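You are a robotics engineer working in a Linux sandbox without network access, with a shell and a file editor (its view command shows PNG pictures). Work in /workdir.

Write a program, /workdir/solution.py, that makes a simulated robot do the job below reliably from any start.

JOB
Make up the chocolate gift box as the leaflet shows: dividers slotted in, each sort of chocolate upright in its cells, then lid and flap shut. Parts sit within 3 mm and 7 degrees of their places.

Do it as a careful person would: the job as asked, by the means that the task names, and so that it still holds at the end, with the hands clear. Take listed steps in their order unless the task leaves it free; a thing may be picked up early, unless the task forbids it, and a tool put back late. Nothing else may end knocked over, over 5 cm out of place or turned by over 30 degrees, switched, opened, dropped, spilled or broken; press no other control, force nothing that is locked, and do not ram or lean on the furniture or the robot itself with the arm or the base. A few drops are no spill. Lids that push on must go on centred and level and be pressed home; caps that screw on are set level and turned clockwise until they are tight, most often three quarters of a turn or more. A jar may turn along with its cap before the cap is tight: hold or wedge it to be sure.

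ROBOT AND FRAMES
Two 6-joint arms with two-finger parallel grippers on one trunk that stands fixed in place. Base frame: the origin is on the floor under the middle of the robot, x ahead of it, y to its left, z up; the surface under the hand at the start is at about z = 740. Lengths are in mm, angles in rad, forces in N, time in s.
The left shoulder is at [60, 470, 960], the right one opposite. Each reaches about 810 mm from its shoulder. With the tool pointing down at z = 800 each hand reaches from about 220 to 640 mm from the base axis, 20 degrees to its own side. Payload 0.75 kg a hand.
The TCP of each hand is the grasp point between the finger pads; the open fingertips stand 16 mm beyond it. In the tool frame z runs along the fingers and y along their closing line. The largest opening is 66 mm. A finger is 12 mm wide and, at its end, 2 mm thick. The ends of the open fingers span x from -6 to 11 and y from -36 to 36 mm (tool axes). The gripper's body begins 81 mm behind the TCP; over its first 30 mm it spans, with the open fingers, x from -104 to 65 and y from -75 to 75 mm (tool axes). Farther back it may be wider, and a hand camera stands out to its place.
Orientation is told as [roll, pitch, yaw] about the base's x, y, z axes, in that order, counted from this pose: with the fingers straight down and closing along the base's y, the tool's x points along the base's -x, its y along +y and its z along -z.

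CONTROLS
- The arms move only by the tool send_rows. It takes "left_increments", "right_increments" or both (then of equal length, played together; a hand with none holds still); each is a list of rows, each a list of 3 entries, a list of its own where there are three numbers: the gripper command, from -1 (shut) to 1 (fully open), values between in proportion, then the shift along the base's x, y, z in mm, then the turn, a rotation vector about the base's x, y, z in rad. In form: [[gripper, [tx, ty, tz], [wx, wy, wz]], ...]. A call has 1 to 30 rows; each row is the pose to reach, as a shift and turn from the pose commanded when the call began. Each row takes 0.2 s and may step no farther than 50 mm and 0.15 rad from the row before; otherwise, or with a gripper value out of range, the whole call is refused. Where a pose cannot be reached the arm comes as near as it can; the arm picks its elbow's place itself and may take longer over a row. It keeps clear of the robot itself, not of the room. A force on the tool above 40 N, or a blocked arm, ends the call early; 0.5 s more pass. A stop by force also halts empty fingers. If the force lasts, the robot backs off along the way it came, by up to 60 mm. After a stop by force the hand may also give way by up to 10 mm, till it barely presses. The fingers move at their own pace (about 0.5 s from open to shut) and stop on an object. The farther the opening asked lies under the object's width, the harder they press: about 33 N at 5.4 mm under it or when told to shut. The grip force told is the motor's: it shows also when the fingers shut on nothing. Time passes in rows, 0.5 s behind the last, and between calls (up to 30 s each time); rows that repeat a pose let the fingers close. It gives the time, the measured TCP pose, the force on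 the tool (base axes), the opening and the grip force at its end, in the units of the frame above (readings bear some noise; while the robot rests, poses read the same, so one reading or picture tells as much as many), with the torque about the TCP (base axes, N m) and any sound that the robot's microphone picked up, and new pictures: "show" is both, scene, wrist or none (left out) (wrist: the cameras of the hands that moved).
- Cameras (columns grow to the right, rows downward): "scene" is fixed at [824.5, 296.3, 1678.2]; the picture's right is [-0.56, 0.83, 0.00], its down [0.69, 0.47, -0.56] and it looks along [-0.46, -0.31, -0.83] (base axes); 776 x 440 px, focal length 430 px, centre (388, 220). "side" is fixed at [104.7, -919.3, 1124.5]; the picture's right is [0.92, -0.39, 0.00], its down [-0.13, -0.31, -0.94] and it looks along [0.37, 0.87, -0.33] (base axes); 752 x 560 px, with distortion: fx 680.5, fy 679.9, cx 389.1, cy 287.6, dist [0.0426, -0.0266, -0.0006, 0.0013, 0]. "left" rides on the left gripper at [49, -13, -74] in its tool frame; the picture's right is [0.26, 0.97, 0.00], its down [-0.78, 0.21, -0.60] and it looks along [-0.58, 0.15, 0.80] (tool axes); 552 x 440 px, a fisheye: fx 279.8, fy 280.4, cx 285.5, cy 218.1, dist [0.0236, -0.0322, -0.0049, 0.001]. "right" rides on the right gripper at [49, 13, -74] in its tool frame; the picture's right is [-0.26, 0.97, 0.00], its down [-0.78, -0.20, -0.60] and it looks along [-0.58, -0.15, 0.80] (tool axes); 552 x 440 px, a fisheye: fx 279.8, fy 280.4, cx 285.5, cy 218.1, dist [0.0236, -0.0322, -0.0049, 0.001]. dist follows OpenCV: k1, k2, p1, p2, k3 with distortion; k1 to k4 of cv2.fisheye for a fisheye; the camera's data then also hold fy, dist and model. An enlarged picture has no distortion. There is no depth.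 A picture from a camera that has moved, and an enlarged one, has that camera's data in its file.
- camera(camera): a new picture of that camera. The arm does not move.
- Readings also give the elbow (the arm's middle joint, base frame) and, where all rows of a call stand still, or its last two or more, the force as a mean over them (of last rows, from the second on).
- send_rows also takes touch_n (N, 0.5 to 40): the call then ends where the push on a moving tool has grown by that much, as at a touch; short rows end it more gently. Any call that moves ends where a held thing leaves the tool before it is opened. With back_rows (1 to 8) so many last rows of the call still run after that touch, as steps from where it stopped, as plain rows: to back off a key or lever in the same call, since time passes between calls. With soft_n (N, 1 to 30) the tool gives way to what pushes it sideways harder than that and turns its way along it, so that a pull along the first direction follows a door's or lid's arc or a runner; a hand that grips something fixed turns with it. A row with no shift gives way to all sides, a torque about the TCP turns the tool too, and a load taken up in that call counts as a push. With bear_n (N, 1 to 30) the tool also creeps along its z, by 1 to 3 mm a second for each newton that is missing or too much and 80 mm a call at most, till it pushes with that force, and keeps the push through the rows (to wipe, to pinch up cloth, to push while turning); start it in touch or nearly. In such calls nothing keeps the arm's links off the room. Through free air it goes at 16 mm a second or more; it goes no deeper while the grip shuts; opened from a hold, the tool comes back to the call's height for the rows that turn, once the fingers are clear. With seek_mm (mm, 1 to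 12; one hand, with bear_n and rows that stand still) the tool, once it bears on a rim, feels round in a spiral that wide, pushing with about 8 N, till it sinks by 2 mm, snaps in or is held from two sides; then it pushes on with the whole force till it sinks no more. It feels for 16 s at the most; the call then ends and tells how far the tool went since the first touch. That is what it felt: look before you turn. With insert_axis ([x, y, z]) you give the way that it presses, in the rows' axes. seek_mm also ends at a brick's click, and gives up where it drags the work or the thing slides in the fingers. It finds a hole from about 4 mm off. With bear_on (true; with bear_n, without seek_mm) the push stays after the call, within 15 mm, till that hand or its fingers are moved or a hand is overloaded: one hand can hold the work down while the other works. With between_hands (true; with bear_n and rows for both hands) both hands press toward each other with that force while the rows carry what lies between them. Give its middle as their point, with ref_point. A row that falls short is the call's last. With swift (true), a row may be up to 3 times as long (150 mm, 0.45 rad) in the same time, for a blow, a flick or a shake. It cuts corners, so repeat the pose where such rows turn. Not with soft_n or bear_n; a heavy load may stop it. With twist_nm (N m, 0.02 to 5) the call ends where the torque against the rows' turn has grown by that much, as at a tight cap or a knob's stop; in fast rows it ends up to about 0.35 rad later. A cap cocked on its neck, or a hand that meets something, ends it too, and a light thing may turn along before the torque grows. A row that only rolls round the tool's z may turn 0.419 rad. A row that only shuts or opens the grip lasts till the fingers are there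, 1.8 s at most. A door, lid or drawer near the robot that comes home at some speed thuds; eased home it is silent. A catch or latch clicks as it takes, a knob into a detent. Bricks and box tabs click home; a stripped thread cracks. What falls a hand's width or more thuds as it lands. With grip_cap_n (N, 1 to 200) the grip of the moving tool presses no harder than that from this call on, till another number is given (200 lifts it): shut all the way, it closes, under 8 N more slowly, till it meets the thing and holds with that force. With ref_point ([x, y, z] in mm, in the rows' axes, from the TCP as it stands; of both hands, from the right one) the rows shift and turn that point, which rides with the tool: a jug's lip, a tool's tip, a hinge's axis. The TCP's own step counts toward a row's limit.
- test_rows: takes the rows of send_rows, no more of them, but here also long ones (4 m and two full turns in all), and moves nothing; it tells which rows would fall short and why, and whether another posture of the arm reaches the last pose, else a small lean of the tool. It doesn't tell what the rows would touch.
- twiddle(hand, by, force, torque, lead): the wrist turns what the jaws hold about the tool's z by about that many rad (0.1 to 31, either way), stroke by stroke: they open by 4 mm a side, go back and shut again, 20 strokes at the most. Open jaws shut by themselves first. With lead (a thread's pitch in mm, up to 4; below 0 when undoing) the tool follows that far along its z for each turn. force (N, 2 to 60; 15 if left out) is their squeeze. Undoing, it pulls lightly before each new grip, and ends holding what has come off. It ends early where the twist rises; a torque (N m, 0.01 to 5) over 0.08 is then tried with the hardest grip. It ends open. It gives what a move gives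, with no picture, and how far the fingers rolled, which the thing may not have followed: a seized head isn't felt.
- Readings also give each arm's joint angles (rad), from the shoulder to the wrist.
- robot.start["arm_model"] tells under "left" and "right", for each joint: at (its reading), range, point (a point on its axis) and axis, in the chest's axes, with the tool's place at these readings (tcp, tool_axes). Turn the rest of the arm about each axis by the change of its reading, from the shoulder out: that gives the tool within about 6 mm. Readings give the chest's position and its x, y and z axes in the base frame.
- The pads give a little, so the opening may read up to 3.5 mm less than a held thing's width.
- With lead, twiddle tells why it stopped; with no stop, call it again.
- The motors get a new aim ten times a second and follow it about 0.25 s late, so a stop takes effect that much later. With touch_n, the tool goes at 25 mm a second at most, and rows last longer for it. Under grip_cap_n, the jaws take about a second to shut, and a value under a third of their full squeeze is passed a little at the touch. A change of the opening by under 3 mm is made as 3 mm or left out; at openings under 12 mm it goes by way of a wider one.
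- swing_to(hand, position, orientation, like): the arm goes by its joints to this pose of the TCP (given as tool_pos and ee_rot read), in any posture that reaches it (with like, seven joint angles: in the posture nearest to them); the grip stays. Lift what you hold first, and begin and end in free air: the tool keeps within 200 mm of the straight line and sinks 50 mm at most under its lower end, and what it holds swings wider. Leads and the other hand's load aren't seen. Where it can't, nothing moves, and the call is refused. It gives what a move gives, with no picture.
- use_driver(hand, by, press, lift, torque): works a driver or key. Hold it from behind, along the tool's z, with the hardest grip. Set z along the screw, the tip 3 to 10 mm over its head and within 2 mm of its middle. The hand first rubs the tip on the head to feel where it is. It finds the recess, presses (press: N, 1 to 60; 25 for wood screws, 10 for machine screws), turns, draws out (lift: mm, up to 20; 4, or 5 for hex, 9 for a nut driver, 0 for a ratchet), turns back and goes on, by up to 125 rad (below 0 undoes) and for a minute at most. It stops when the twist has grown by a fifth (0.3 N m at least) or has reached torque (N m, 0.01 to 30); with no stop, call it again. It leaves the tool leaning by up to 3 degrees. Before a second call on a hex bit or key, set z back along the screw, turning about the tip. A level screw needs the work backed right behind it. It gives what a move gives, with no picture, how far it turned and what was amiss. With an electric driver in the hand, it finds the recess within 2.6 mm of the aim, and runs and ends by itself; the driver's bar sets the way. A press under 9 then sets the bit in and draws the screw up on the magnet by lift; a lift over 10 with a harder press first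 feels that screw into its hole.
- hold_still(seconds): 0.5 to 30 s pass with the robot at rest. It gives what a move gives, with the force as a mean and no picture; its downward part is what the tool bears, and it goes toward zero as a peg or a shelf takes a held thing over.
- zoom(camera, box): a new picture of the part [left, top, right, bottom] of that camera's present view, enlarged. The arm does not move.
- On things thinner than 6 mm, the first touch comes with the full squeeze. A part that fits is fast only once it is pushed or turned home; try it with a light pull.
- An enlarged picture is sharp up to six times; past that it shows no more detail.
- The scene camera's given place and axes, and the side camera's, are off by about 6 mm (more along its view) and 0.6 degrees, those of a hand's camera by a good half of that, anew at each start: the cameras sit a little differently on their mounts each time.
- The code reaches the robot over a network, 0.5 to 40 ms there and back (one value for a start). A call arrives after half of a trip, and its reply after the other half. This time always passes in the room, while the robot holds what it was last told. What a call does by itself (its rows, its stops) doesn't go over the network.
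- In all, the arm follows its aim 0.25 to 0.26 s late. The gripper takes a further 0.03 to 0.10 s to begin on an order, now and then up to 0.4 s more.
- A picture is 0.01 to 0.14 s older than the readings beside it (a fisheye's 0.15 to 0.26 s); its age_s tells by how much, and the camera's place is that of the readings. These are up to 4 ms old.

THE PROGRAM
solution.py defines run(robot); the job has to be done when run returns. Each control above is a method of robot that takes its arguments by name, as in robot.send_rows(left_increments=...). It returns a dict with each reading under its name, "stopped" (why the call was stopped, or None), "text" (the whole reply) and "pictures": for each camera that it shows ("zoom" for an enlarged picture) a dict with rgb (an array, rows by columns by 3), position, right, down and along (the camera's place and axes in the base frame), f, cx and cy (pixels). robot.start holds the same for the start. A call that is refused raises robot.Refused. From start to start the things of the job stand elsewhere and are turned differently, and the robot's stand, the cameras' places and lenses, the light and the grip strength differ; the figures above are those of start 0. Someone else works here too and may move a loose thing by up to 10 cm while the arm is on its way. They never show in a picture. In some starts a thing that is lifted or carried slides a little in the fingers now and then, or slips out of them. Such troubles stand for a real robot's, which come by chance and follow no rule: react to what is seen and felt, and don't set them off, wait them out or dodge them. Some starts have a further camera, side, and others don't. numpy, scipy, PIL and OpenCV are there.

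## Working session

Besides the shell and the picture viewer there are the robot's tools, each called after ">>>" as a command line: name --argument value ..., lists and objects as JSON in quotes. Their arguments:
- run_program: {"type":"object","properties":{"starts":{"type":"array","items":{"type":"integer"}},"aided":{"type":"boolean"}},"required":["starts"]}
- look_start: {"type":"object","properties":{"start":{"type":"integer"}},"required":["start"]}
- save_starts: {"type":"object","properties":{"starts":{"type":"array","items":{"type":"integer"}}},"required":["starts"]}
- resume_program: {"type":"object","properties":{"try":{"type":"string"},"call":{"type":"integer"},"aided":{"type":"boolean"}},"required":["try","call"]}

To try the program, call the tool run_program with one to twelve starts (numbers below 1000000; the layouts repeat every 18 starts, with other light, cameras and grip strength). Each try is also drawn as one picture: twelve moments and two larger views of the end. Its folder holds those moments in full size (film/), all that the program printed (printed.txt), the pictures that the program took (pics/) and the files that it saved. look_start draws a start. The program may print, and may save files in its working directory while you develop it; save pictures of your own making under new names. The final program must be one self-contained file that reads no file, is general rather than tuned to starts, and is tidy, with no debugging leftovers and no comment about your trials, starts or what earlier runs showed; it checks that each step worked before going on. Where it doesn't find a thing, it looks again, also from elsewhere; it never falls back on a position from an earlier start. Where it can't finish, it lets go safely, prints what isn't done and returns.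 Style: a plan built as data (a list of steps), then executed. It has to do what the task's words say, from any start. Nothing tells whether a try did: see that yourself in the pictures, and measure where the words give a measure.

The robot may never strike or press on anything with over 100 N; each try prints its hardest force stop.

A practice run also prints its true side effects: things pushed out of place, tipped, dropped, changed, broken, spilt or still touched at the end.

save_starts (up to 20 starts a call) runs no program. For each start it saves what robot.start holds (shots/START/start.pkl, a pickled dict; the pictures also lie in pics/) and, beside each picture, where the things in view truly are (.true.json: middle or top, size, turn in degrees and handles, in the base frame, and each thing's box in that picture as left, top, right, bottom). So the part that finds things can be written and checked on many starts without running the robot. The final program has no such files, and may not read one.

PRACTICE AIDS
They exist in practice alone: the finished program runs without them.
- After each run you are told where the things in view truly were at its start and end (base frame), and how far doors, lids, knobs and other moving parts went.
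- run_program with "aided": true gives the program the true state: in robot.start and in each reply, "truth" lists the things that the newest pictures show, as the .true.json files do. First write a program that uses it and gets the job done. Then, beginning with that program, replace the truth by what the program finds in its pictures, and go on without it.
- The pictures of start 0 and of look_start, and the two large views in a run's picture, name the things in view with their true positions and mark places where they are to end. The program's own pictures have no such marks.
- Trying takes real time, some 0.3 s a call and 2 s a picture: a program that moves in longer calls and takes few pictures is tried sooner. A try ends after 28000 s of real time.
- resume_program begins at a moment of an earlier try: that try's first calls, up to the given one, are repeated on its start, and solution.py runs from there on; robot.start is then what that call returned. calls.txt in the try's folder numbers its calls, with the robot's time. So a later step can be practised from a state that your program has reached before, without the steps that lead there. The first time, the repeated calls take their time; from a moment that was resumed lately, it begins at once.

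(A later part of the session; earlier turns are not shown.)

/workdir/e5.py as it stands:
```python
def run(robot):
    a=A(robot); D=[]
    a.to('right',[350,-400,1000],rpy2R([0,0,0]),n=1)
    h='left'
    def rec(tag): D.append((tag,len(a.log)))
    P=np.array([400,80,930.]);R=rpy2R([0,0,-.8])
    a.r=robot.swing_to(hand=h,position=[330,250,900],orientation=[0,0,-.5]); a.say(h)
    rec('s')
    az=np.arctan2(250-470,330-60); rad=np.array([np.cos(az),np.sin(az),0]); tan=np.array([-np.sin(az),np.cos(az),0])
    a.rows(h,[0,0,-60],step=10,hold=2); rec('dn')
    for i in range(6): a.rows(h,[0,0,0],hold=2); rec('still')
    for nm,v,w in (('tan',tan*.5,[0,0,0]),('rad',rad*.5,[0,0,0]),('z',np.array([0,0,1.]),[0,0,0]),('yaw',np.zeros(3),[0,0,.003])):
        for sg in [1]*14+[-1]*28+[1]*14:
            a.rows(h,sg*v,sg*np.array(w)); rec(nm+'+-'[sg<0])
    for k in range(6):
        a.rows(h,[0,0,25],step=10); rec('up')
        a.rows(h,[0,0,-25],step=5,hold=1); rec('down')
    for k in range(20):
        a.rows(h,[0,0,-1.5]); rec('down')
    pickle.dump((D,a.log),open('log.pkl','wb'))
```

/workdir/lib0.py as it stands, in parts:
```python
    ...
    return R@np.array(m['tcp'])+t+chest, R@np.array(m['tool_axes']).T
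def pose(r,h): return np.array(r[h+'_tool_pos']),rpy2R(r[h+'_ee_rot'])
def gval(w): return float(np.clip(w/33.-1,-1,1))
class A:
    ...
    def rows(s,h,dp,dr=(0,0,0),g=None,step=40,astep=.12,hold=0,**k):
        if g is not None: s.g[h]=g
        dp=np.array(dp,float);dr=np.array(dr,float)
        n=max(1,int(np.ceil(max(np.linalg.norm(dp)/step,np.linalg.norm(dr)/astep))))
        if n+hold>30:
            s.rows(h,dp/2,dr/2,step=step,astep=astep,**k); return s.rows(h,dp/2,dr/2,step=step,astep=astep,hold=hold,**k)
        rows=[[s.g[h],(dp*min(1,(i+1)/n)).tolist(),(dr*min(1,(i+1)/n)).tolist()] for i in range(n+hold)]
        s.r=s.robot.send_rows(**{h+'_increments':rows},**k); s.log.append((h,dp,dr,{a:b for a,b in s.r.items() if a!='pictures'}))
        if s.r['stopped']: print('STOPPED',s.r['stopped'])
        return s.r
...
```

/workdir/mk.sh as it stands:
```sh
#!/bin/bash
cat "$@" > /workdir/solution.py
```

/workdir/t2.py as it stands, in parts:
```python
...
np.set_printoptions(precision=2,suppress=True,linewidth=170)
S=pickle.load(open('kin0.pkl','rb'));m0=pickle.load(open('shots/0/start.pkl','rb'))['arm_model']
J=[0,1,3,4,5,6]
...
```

View /workdir/v/a.png

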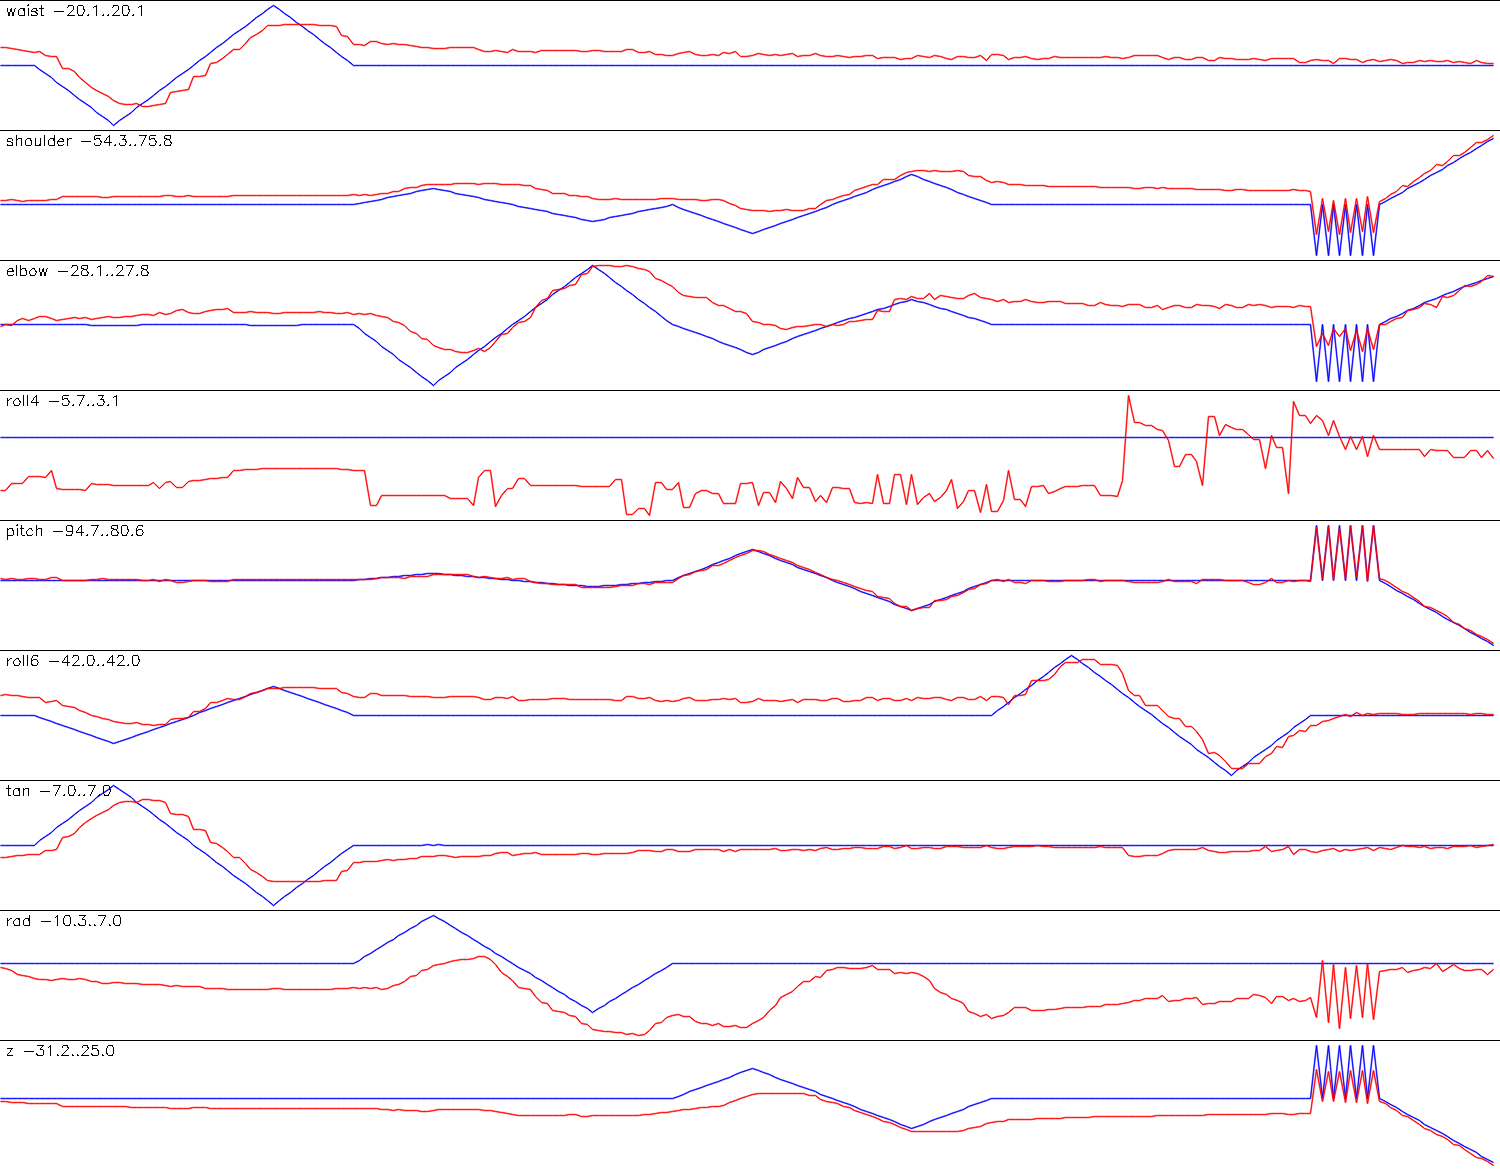

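```bash
cd /workdir
mkdir -p src; cat > src/a_base.py <<'EOF'
"""Makes up the chocolate gift box: dividers, chocolates, lid and flap.

The arms are soft and their readings are some millimetres and degrees off, so every
fine move is steered by fitting models of the parts to the hand cameras' pictures.
Lengths are in mm, angles in rad, and poses are 4 x 4 matrices.
"""
from dataclasses import dataclass, field
from functools import lru_cache
from itertools import product

import cv2
import numpy as np
from numpy.linalg import inv, norm
from scipy import ndimage
from scipy.optimize import least_squares
from scipy.spatial.transform import Rotation

TABLE = 740.0
UP = np.array([0.0, 0.0, 1.0])


class Trouble(Exception):
    """A step did not work out; the message says what was seen."""


# ------------------------------------------------------------------ geometry

def turn(vector):
    return cv2.Rodrigues(np.asarray(vector, float))[0]


def turn_of(matrix):
    return Rotation.from_matrix(matrix).as_rotvec()


def frame(rotation=np.eye(3), origin=(0, 0, 0)):
    pose = np.eye(4)
    pose[:3, :3], pose[:3, 3] = rotation, origin
    return pose


def flat(x, y, z, yaw=0.0):
    return frame(turn([0, 0, yaw]), [x, y, z])


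def nudge(six):
    return frame(turn(six[3:]), six[:3])


def six_of(pose):
    return np.r_[pose[:3, 3], turn_of(pose[:3, :3])]


def shifted(pose, shift):
    return frame(pose[:3, :3], pose[:3, 3] + shift)


def carry(pose, points):
    return np.asarray(points, float) @ pose[:3, :3].T + pose[:3, 3]


def unit(vector):
    vector = np.asarray(vector, float)
    return vector / np.maximum(norm(vector, axis=-1, keepdims=True), 1e-9)


def yaw_of(pose):
    return np.arctan2(pose[1, 0], pose[0, 0])


def wrap(angle, period=2 * np.pi):
    return (angle + period / 2) % period - period / 2


def angle_between(a, b):
    return np.arccos(np.clip(unit(a) @ unit(b), -1, 1))


def turn_onto(a, b):
    """The shortest rotation that takes direction a to direction b."""
    axis = np.cross(a, b)
    if norm(axis) < 1e-9:
        axis = np.cross(a, [0.6, 0.8, 0.0])
    return turn(unit(axis) * angle_between(a, b))


def tool_turn(yaw, pitch=0.0):
    """Fingers down, looking along yaw; a positive pitch leans the wrist toward the camera's side."""
    return turn([0, 0, yaw]) @ turn([0, -pitch, 0]) @ np.diag([-1.0, 1.0, -1.0])
EOF
cat > src/b_arm.py <<'EOF'


# ------------------------------------------------------------------ arms

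UPPER_ARM, FOREARM, HAND, ELBOW_SET = 305.9, 299.6, 199.6, 0.1974
FLANGE = np.array([[0.0, 0, 1], [0, 1, 0], [-1, 0, 0]])
JOINT_LOW = np.array([-2.9, -1.2, 0.45, -2.0, 0.25, -2.95])
JOINT_HIGH = np.array([2.9, 1.19, 2.9, 2.0, 2.12, 2.95])
OPEN = 66.0


def forward(shoulder, q):
    waist = turn([0, 0, q[0]])
    upper, fore = q[1] + ELBOW_SET, q[1] + q[2]
    wrist = waist @ [UPPER_ARM * np.sin(upper) + FOREARM * np.sin(fore), 0,
                     UPPER_ARM * np.cos(upper) + FOREARM * np.cos(fore)]
    rotation = (waist @ turn([0, fore - np.pi / 2, 0]) @ turn([q[3], 0, 0]) @ turn([0, q[4], 0])
                @ turn([q[5], 0, 0]) @ FLANGE)
    return frame(rotation, shoulder + wrist + HAND * rotation[:, 2])


def inverse(shoulder, pose):
    """Joint angles for a tool pose (or a stack of poses), elbow up."""
    w = pose[..., :3, 3] - HAND * pose[..., :3, 2] - shoulder
    waist, level, far = np.arctan2(w[..., 1], w[..., 0]), norm(w[..., :2], axis=-1), norm(w, axis=-1)
    upper = np.arctan2(level, w[..., 2]) - np.arccos(
        np.clip((UPPER_ARM ** 2 + far ** 2 - FOREARM ** 2) / (2 * UPPER_ARM * far), -1, 1))
    bend = np.arccos(np.clip((far ** 2 - UPPER_ARM ** 2 - FOREARM ** 2) / (2 * UPPER_ARM * FOREARM), -1, 1))
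    cw, sw, cf, sf = np.cos(waist), np.sin(waist), np.cos(upper + bend), np.sin(upper + bend)
    fore = np.stack([np.stack([cw * sf, sw * sf, cf], -1), np.stack([-sw, cw, 0 * cw], -1),
                     np.stack([-cw * cf, -sw * cf, sf], -1)], -2)
    m = fore @ pose[..., :3, :3] @ FLANGE.T
    return np.stack([waist, upper - ELBOW_SET, bend + ELBOW_SET, np.arctan2(m[..., 1, 0], -m[..., 2, 0]),
                     np.arccos(np.clip(m[..., 0, 0], -1, 1)), np.arctan2(m[..., 0, 1], m[..., 0, 2])], -1)


class Arm:
    """One arm. Poses are best estimates of the true ones; joint friction is made up for."""

    def __init__(self, robot, name):
        self.robot, self.name = robot, name
        model = robot.start["arm_model"][name]
        self.shoulder = np.add(model["point"][1], robot.start["chest position"])
        self.bias = np.zeros(6)                                 # true joints less read joints
        self.sag = np.array([0, 13, 9, 0, 0, 0]) * 1e-3         # read less commanded, mid-friction
        self.band = np.array([5, 11, 8, 3, 3, 6]) * 1e-3        # half the friction band
        self.last_way = np.zeros(6)
        self.opening, self.cap = OPEN, 200
        self.note(robot.start)
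        self.command = self.read
        self.lens = inv(self.read) @ camera_pose(robot.start["pictures"][name])   # camera in the tool
        self.held = None

    def note(self, reply):
        rotation = Rotation.from_euler("xyz", reply[self.name + "_ee_rot"]).as_matrix() @ tool_turn(0)
        self.read = frame(rotation, reply[self.name + "_tool_pos"])
        self.joints = inverse(self.shoulder, self.read)
        self.width = reply[self.name + "_width"]
        self.reply = reply

    @property
    def pose(self):
        return forward(self.shoulder, self.joints + self.bias)

    def joints_for(self, pose):
        return inverse(self.shoulder, pose) - self.bias

    def slack(self, pose):
        """How far the joints stay from their limits; below zero the pose is out of reach."""
        q = self.joints_for(pose)
        return np.minimum(q - JOINT_LOW, JOINT_HIGH - q).min(-1)

    def play(self, commands, **options):
        """Sends commanded poses as rows; tells whether they all ran."""
        grip = float(np.clip(2 * self.opening / OPEN - 1, -1, 1))
        for first in range(0, len(commands), 30):
            part = commands[first:first + 30]
            rows = [[grip, (p[:3, 3] - self.command[:3, 3]).tolist(),
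                     turn_of(p[:3, :3] @ self.command[:3, :3].T).tolist()] for p in part]
            self.note(self.robot.send_rows(**{self.name + "_increments": rows}, **options))
            if self.reply["stopped"]:
                print(f"{self.name} arm stopped: {self.reply['stopped']}")
                self.command = forward(self.shoulder, self.joints - self.sag)
                self.last_way[:] = 0
                return False
            self.command = part[-1]
        return True

    def follow(self, path, learn=True, still=6e-4):
        """Runs through joint positions, each joint leading by its friction."""
        began, before = self.joints, self.joints
        commands = [self.command]
        way = np.zeros(6)
        for index, q in enumerate(path):
            way = np.where(abs(q - before) > still, np.sign(q - before), way)
            goals = [q - self.sag + way * self.band]
            if index == 0 and len(path) > 1:
                goals.insert(0, before - self.sag + 0.8 * way * self.band)
            for goal in goals:
                commands += subdivide(commands[-1], forward(self.shoulder, goal))
            before = q
        if not self.play(commands[1:]):
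            return False
        if learn:
            missed = np.clip(self.joints - path[-1], -0.02, 0.02) * (way != 0)
            reversed_nearby = (way * self.last_way < 0) & (abs(path[-1] - began).max() < 0.1)
            wider = np.clip(self.band - 0.25 * missed * way * reversed_nearby, 0.001, 0.02) - self.band
            self.band += wider
            self.sag += 0.8 * missed + wider * way
            self.last_way = np.where(way != 0, way, self.last_way)
        return True

    def line(self, goal, step=35.0, start=None):
        """Joint positions along a straight way, with the wrist's roll kept in its range."""
        start = self.pose if start is None else start
        first, last = self.joints_for(start), self.joints_for(goal)
        lean = turn_of(turn_onto(start[:3, 2], goal[:3, 2]))
        shift = goal[:3, 3] - start[:3, 3]
        swing = max(norm(turn_of(goal[:3, :3] @ start[:3, :3].T)), abs(last[5] - first[5]) * 0.8)
        count = int(np.ceil(max(norm(shift) / step, swing / 0.125, 1e-3)))
        shares = np.arange(1, count + 1) / count
        path = self.joints_for(np.array([frame(turn(lean * s) @ start[:3, :3], start[:3, 3] + shift * s)
                                         for s in shares]))
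        path[:, 5] = first[5] + (last[5] - first[5]) * shares
        return path

    def move(self, goal, step=35.0, learn=True):
        return self.follow(self.line(goal, step), learn)

    def error(self, goal):
        """Level and upright distance, and angle, from a pose."""
        pose = self.pose
        gap = goal[:3, 3] - pose[:3, 3]
        return norm(gap[:2]), abs(gap[2]), norm(turn_of(goal[:3, :3] @ pose[:3, :3].T))

    def settle(self, goal, level=0.6, upright=1.0, angle=0.012, tries=8):
        """Moves, then corrects until the readings agree with the goal."""
        for _ in range(tries):
            if (np.array(self.error(goal)) < [level, upright, angle]).all():
                return True
            if not self.move(goal, step=12.0):
                return False
        return bool((np.array(self.error(goal)) < [level, upright, angle]).all())

    def grip(self, opening, cap=None, rows=3):
        self.opening = opening
        options = {}
        if cap is not None and cap != self.cap:
            self.cap, options = cap, {"grip_cap_n": cap}
        rest = forward(self.shoulder, self.joints - self.sag)
        self.play(subdivide(self.command, rest) + [rest] * (rows - 1), **options)


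def subdivide(start, goal):
    """Poses from start to goal in steps that a row allows."""
    shift, swing = goal[:3, 3] - start[:3, 3], turn_of(goal[:3, :3] @ start[:3, :3].T)
    count = int(np.ceil(max(norm(shift) / 49, norm(swing) / 0.148, 1e-3)))
    return [frame(turn(swing * k / count) @ start[:3, :3], start[:3, 3] + shift * k / count)
            for k in range(1, count + 1)]


def camera_pose(picture):
    u, _, v = np.linalg.svd(np.stack([picture[axis] for axis in ("right", "down", "along")], 1))
    return frame(u @ v, picture["position"])
EOF
cat > e6.py <<'EOF'

import pickle
def run(robot):
    np.set_printoptions(precision=1,suppress=True,linewidth=170)
    rng=np.random.default_rng(1)
    L,R=Arm(robot,'left'),Arm(robot,'right')
    print(np.abs(forward(L.shoulder,L.joints)-L.read).max())
    R.move(frame(tool_turn(0),[350,-400,1000]))
    for P,yaw in (([330,250,850],-1.5),([400,60,1000],1.5),([480,150,980],-2.8)):
        G=frame(tool_turn(yaw,0.1),P); L.move(shifted(G,[0,0,60])); L.move(G); print('first',np.array(L.error(G))*[1,1,57.3])
        ns=[]
        for k in range(10):
            G=shifted(G,rng.normal(0,1.5,3)*(k>0))@nudge([0,0,0,0,0,rng.normal(0,.01)]); e=[]
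            for n in range(8):
                L.move(G); e.append(L.error(G)[0])
                if (np.array(L.error(G))<[.5,.8,.008]).all(): break
            ns.append(n+1)
        print('iters',ns,'band',L.band*1000,'sag',L.sag*1000)
        E=[]
        for k in range(8):
            G=shifted(G,[0,0,-2.5]); L.move(G); E.append(np.r_[L.pose[:3,3]-G[:3,3],np.degrees(turn_of(L.pose[:3,:3]@G[:3,:3].T))])
        print('descent rms',np.sqrt(np.mean(np.square(E),0))*10,'(x0.1)')
        p=L.pose;L.grip(40);L.grip(66);print('grip drift',L.pose[:3,3]-p[:3,3])
        L.move(frame(G[:3,:3],[P[0],P[1],1040]))
EOF
./mk.sh src/a_base.py src/b_arm.py e6.py
```

```text
(no output)
```

>>> run_program --starts '[0,6]'

```text
start 0: the program ran to its end; ended at 296 s after 222 calls; force stops 0; side effects: none; picture: runs/010_start0/film.png
truly, at the start (base frame, mm): chocolate gift box middle [475.0, 34.0, 757.0], turned -80.0 degrees; long divider middle [532.0, 323.0, 766.0], turned -93.0 degrees; long divider middle [491.0, 326.0, 766.0], turned -93.0 degrees; short divider middle [449.0, 328.0, 766.0], turned -93.0 degrees; short divider middle [407.0, 330.0, 766.0], turned -93.0 degrees; short divider middle [365.0, 332.0, 766.0], turned -93.0 degrees; foiled chocolate middle [636.0, -387.0, 753.0], turned -88.0 degrees; star chocolate middle [476.0, -288.0, 767.0], turned 47.0 degrees; nut chocolate middle [491.0, -343.0, 767.0], turned 0.0 degrees; star chocolate middle [287.0, -111.0, 752.0], turned 23.0 degrees; nut chocolate middle [426.0, -252.0, 767.0], turned -105.0 degrees; foiled chocolate middle [310.0, -347.0, 753.0], turned 58.0 degrees; foiled chocolate middle [296.0, -467.0, 753.0], turned 146.0 degrees; nut chocolate middle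 [575.0, -321.0, 752.0], turned 78.0 degrees; star chocolate middle [382.0, -315.0, 767.0], turned 129.0 degrees; nut chocolate middle [278.0, -242.0, 752.0], turned -123.0 degrees
truly, at the end (base frame, mm): chocolate gift box middle [475.0, 34.0, 757.0], turned -80.0 degrees; long divider middle [532.0, 323.0, 766.0], turned -93.0 degrees; long divider middle [491.0, 326.0, 766.0], turned -93.0 degrees; short divider middle [449.0, 328.0, 766.0], turned -93.0 degrees; short divider middle [407.0, 330.0, 766.0], turned -93.0 degrees; short divider middle [365.0, 332.0, 766.0], turned -93.0 degrees; foiled chocolate middle [636.0, -387.0, 753.0], turned -88.0 degrees; star chocolate middle [476.0, -288.0, 767.0], turned 47.0 degrees; nut chocolate middle [491.0, -343.0, 767.0], turned 0.0 degrees; star chocolate middle [287.0, -111.0, 752.0], turned 23.0 degrees; nut chocolate middle [426.0, -252.0, 767.0], turned -105.0 degrees; foiled chocolate middle [310.0, -347.0, 753.0], turned 58.0 degrees; foiled chocolate middle [296.0, -467.0, 753.0], turned 146.0 degrees; nut chocolate middle [575.0, -321.0, 752.0], turned 78.0 degrees; star chocolate middle [382.0, -315.0, 767.0], turned 129.0 degrees; nut chocolate middle [278.0, -242.0, 752.0], turned -123.0 degrees
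8.526512829121202e-14
first [3.1 3.6 1.3]
iters [6, 1, 5, 6, 3, 8, 8, 5, 1, 4] band [6.7 9.7 8.3 4.2 1.  8.1] sag [ 16.1  -7.8  -7.9 -29.2  46.9  33.5]
descent rms [6.8 5.6 4.5 1.3 2.5 3.6] (x0.1)
grip drift [ 0.3  1.3 -1. ]
first [ 3.1 13.2  5.7]
iters [7, 1, 8, 2, 8, 8, 3, 8, 7, 5] band [ 5.8 15.9 10.5  3.4  4.9  6. ] sag [ -2.6 -10.2  31.2  18.8  -5.1 132.7]
descent rms [ 7.6  7.9 25.1  1.6  2.1  1.1] (x0.1)
grip drift [-0.4  0.4  5.5]
first [21.2  2.4 61.4]
iters [8, 8, 8, 8, 8, 8, 8, 8, 8, 5] band [ 5.2 17.3  6.8  1.6  5.   4.5] sag [ -56.4  -68.9  130.5   17.9  -69.3 -991.4]
descent rms [15.3  9.5 27.   3.9  6.6  1.7] (x0.1)
grip drift [-1.2  1.4  1.7]

start 6: the program ran to its end; ended at 445 s after 227 calls; force stops 0; side effects: none; picture: runs/010_start6/film.png
truly, at the start (base frame, mm): chocolate gift box middle [401.0, 5.0, 757.0], turned -65.0 degrees; long divider middle [482.0, 292.0, 766.0], turned -83.0 degrees; long divider middle [440.0, 286.0, 766.0], turned -83.0 degrees; short divider middle [398.0, 281.0, 766.0], turned -83.0 degrees; short divider middle [357.0, 276.0, 766.0], turned -83.0 degrees; short divider middle [315.0, 270.0, 766.0], turned -83.0 degrees; foiled chocolate middle [272.0, -275.0, 753.0], turned 86.0 degrees; star chocolate middle [508.0, -322.0, 767.0], turned 17.0 degrees; nut chocolate middle [397.0, -309.0, 767.0], turned 155.0 degrees; star chocolate middle [405.0, -240.0, 767.0], turned 1.0 degrees; nut chocolate middle [501.0, -136.0, 767.0], turned 123.0 degrees; foiled chocolate middle [400.0, -363.0, 768.0], turned -90.0 degrees; foiled chocolate middle [464.0, -363.0, 768.0], turned -90.0 degrees; nut chocolate middle [267.0, -371.0, 752.0], turned -47.0 degrees; star chocolate middle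 [445.0, -285.0, 767.0], turned -167.0 degrees; nut chocolate middle [389.0, -443.0, 753.0], turned 178.0 degrees
truly, at the end (base frame, mm): chocolate gift box middle [401.0, 5.0, 757.0], turned -65.0 degrees; long divider middle [482.0, 292.0, 766.0], turned -83.0 degrees; long divider middle [440.0, 286.0, 766.0], turned -83.0 degrees; short divider middle [398.0, 281.0, 766.0], turned -83.0 degrees; short divider middle [357.0, 276.0, 766.0], turned -83.0 degrees; short divider middle [315.0, 270.0, 766.0], turned -83.0 degrees; foiled chocolate middle [272.0, -275.0, 753.0], turned 86.0 degrees; star chocolate middle [508.0, -322.0, 767.0], turned 17.0 degrees; nut chocolate middle [397.0, -309.0, 767.0], turned 155.0 degrees; star chocolate middle [405.0, -240.0, 767.0], turned 1.0 degrees; nut chocolate middle [501.0, -136.0, 767.0], turned 123.0 degrees; foiled chocolate middle [400.0, -363.0, 768.0], turned -90.0 degrees; foiled chocolate middle [464.0, -363.0, 768.0], turned -90.0 degrees; nut chocolate middle [267.0, -371.0, 752.0], turned -47.0 degrees; star chocolate middle [445.0, -285.0, 767.0], turned -167.0 degrees; nut chocolate middle [389.0, -443.0, 753.0], turned 178.0 degrees
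5.684341886080802e-14
first [5.3 4.5 1.4]
iters [8, 6, 1, 3, 1, 3, 2, 8, 8, 3] band [4.6 9.6 8.3 2.  1.8 5.6] sag [ 16.7  -3.5 -12.8 -35.3  46.3  41.1]
descent rms [5.6 8.3 8.3 1.9 1.9 2.2] (x0.1)
grip drift [-0.1  0.3 -0.1]
first [ 5.8 15.9 15.4]
iters [8, 8, 8, 3, 8, 8, 2, 1, 8, 8] band [ 3.7 16.2  1.   1.1  5.1  5.3] sag [  5.3  -6.2   3.7  21.5  16.1 315.8]
descent rms [ 9.4  8.2 28.   3.7  2.6  1.2] (x0.1)
grip drift [0.1 0.3 0.2]
first [ 66.7  75.8 151. ]
iters [8, 8, 8, 8, 8, 8, 8, 8, 8, 8] band [ 4.2 16.2  2.1  2.1  1.   5.3] sag [ -83.1 -161.   196.8  -21.6  -69.  -993.5]
descent rms [ 13.5   7.7  24.7  16.3   7.2 187.2] (x0.1)
grip drift [  2.1   4.2 -13.1]
```

```bash
cd /workdir; cat > e6.py <<'EOF'

import pickle
def run(robot):
    np.set_printoptions(precision=0,suppress=True,linewidth=170)
    L,R=Arm(robot,'left'),Arm(robot,'right')
    R.move(frame(tool_turn(0),[350,-400,1000]))
    def say(tag):
        print(tag,L.reply['time'],'q',L.joints*100,'q-cmd',(L.joints-inverse(L.shoulder,L.command))*1000,[l for l in L.reply['text'].split('\n') if not l.startswith(('left_','right_','chest','time'))])
    say('start')
    for P,yaw in (([330,250,850],-1.5),([400,60,1000],1.5),([480,150,980],-2.8)):
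        G=frame(tool_turn(yaw,0.1),P)
        path=L.line(shifted(G,[0,0,60]))
        for k in range(0,len(path),12):
            L.follow(path[k:k+12],learn=False); say('seg')
        L.move(G,learn=False); say('down')
        L.move(frame(G[:3,:3],[P[0],P[1],1040]),learn=False); say('up')
EOF
./mk.sh src/a_base.py src/b_arm.py e6.py
```

```text
(no output)
```

>>> run_program --starts '[6]'

```text
start 6: the program ran to its end; ended at 29 s after 15 calls; force stops 0; side effects: none; picture: runs/011_start6/film.png
truly, at the start (base frame, mm): chocolate gift box middle [401.0, 5.0, 757.0], turned -65.0 degrees; long divider middle [482.0, 292.0, 766.0], turned -83.0 degrees; long divider middle [440.0, 286.0, 766.0], turned -83.0 degrees; short divider middle [398.0, 281.0, 766.0], turned -83.0 degrees; short divider middle [357.0, 276.0, 766.0], turned -83.0 degrees; short divider middle [315.0, 270.0, 766.0], turned -83.0 degrees; foiled chocolate middle [272.0, -275.0, 753.0], turned 86.0 degrees; star chocolate middle [508.0, -322.0, 767.0], turned 17.0 degrees; nut chocolate middle [397.0, -309.0, 767.0], turned 155.0 degrees; star chocolate middle [405.0, -240.0, 767.0], turned 1.0 degrees; nut chocolate middle [501.0, -136.0, 767.0], turned 123.0 degrees; foiled chocolate middle [400.0, -363.0, 768.0], turned -90.0 degrees; foiled chocolate middle [464.0, -363.0, 768.0], turned -90.0 degrees; nut chocolate middle [267.0, -371.0, 752.0], turned -47.0 degrees; star chocolate middle [445.0, -285.0, 767.0], turned -167.0 degrees; nut chocolate middle [389.0, -443.0, 753.0], turned 178.0 degrees
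truly, at the end (base frame, mm): chocolate gift box middle [401.0, 5.0, 757.0], turned -65.0 degrees; long divider middle [482.0, 292.0, 766.0], turned -83.0 degrees; long divider middle [440.0, 286.0, 766.0], turned -83.0 degrees; short divider middle [398.0, 281.0, 766.0], turned -83.0 degrees; short divider middle [357.0, 276.0, 766.0], turned -83.0 degrees; short divider middle [315.0, 270.0, 766.0], turned -83.0 degrees; foiled chocolate middle [272.0, -275.0, 753.0], turned 86.0 degrees; star chocolate middle [508.0, -322.0, 767.0], turned 17.0 degrees; nut chocolate middle [397.0, -309.0, 767.0], turned 155.0 degrees; star chocolate middle [405.0, -240.0, 767.0], turned 1.0 degrees; nut chocolate middle [501.0, -136.0, 767.0], turned 123.0 degrees; foiled chocolate middle [400.0, -363.0, 768.0], turned -90.0 degrees; foiled chocolate middle [464.0, -363.0, 768.0], turned -90.0 degrees; nut chocolate middle [267.0, -371.0, 752.0], turned -47.0 degrees; star chocolate middle [445.0, -285.0, 767.0], turned -167.0 degrees; nut chocolate middle [389.0, -443.0, 753.0], turned 178.0 degrees
  13. -33. -26.  53.  21.] ["left joints allow a turn about the tool's z of: [2.094, -4.014]"]
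down 6.2 q [-63.  15. 210. -13.  84.  96.] q-cmd [ 17. -21. -16. -30.  53.  26.] ["left joints allow a turn about the tool's z of: [2.094, -4.014]"]
up 8.1 q [-62.  -8. 170. -10. 146.  89.] q-cmd [ 23.  19. -14. -31.  37.  25.] ["left joints allow a turn about the tool's z of: [2.094, -3.84]"]
seg 11.3 q [-79.  24. 124.  -2. 163. -66.] q-cmd [ 10. -11.   3. -13.   4.  16.] ["left joints allow a turn about the tool's z of: [3.665, -2.269]"]
seg 14.2 q [ -89.   77.   34.    9.  208. -200.] q-cmd [  7. -73. 124.  12. -53. 235.] ['left hand out of reach, approached as far as the arm can: row 12 (row 12: the arm is stretched; short by 5.0 mm and 0.087 rad)', "left joints allow a turn about the tool's z of: [5.061, -1.047]"]
seg 14.9 q [ -90.   85.   20.    9.  215. -213.] q-cmd [  6.  -1. -17.  17.  22. 244.] ["left joints allow a turn about the tool's z of: [5.061, -0.873]"]
down 16.4 q [ -90.   77.   58.    8.  187. -216.] q-cmd [ -0. -27.  45.  16. -12. 234.] ["left joints allow a turn about the tool's z of: [5.061, -0.873]"]
up 17.7 q [ -90.   80.   38.    9.  203. -214.] q-cmd [ -0. -85. 161.  15. -71. 235.] ["left joints allow a turn about the tool's z of: [5.061, -0.873]"]
seg 21.0 q [-76.  77.  38.  -2. 204.  -9.] q-cmd [ 15.  33. -79. -27.  68. 215.] ["left joints allow a turn about the tool's z of: [3.142, -2.967]"]
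seg 23.1 q [-72.  84.  27.  -4. 210.  57.] q-cmd [ -63.   12.  -46.   26.   60. -957.] ['left hand out of reach, approached as far as the arm can: row 8 (row 8: the arm is stretched; short by 4.0 mm and 0.105 rad)', "left joints allow a turn about the tool's z of: [2.443, -3.491]"]
seg 24.4 q [-74.  85.  25.  -4. 214.  12.] q-cmd [ -123.   -27.    32.    60.    51. -2027.] ['left hand out of reach, approached as far as the arm can: row 4 (row 4: joint 5 at its end (1 is at the shoulder); short by 3.0 mm and 0.07 rad)', "left joints allow a turn about the tool's z of: [2.967, -3.142]"]
down 26.0 q [-77.  87.  20.  -4. 219. -47.] q-cmd [ -151.   157.  -562.    42.   460. -2646.] ['left hand out of reach, approached as far as the arm can: row 5 (row 5: joint 5 at its end (1 is at the shoulder); short by 4.0 mm and 0.14 rad)', "left joints allow a turn about the tool's z of: [3.491, -2.443]"]
up 28.8 q [-73.  72.  50.  -5. 198.  28.] q-cmd [ -119.  -153.   283.    52.  -102. -1861.] ["left joints allow a turn about the tool's z of: [2.618, -3.316]"]
```

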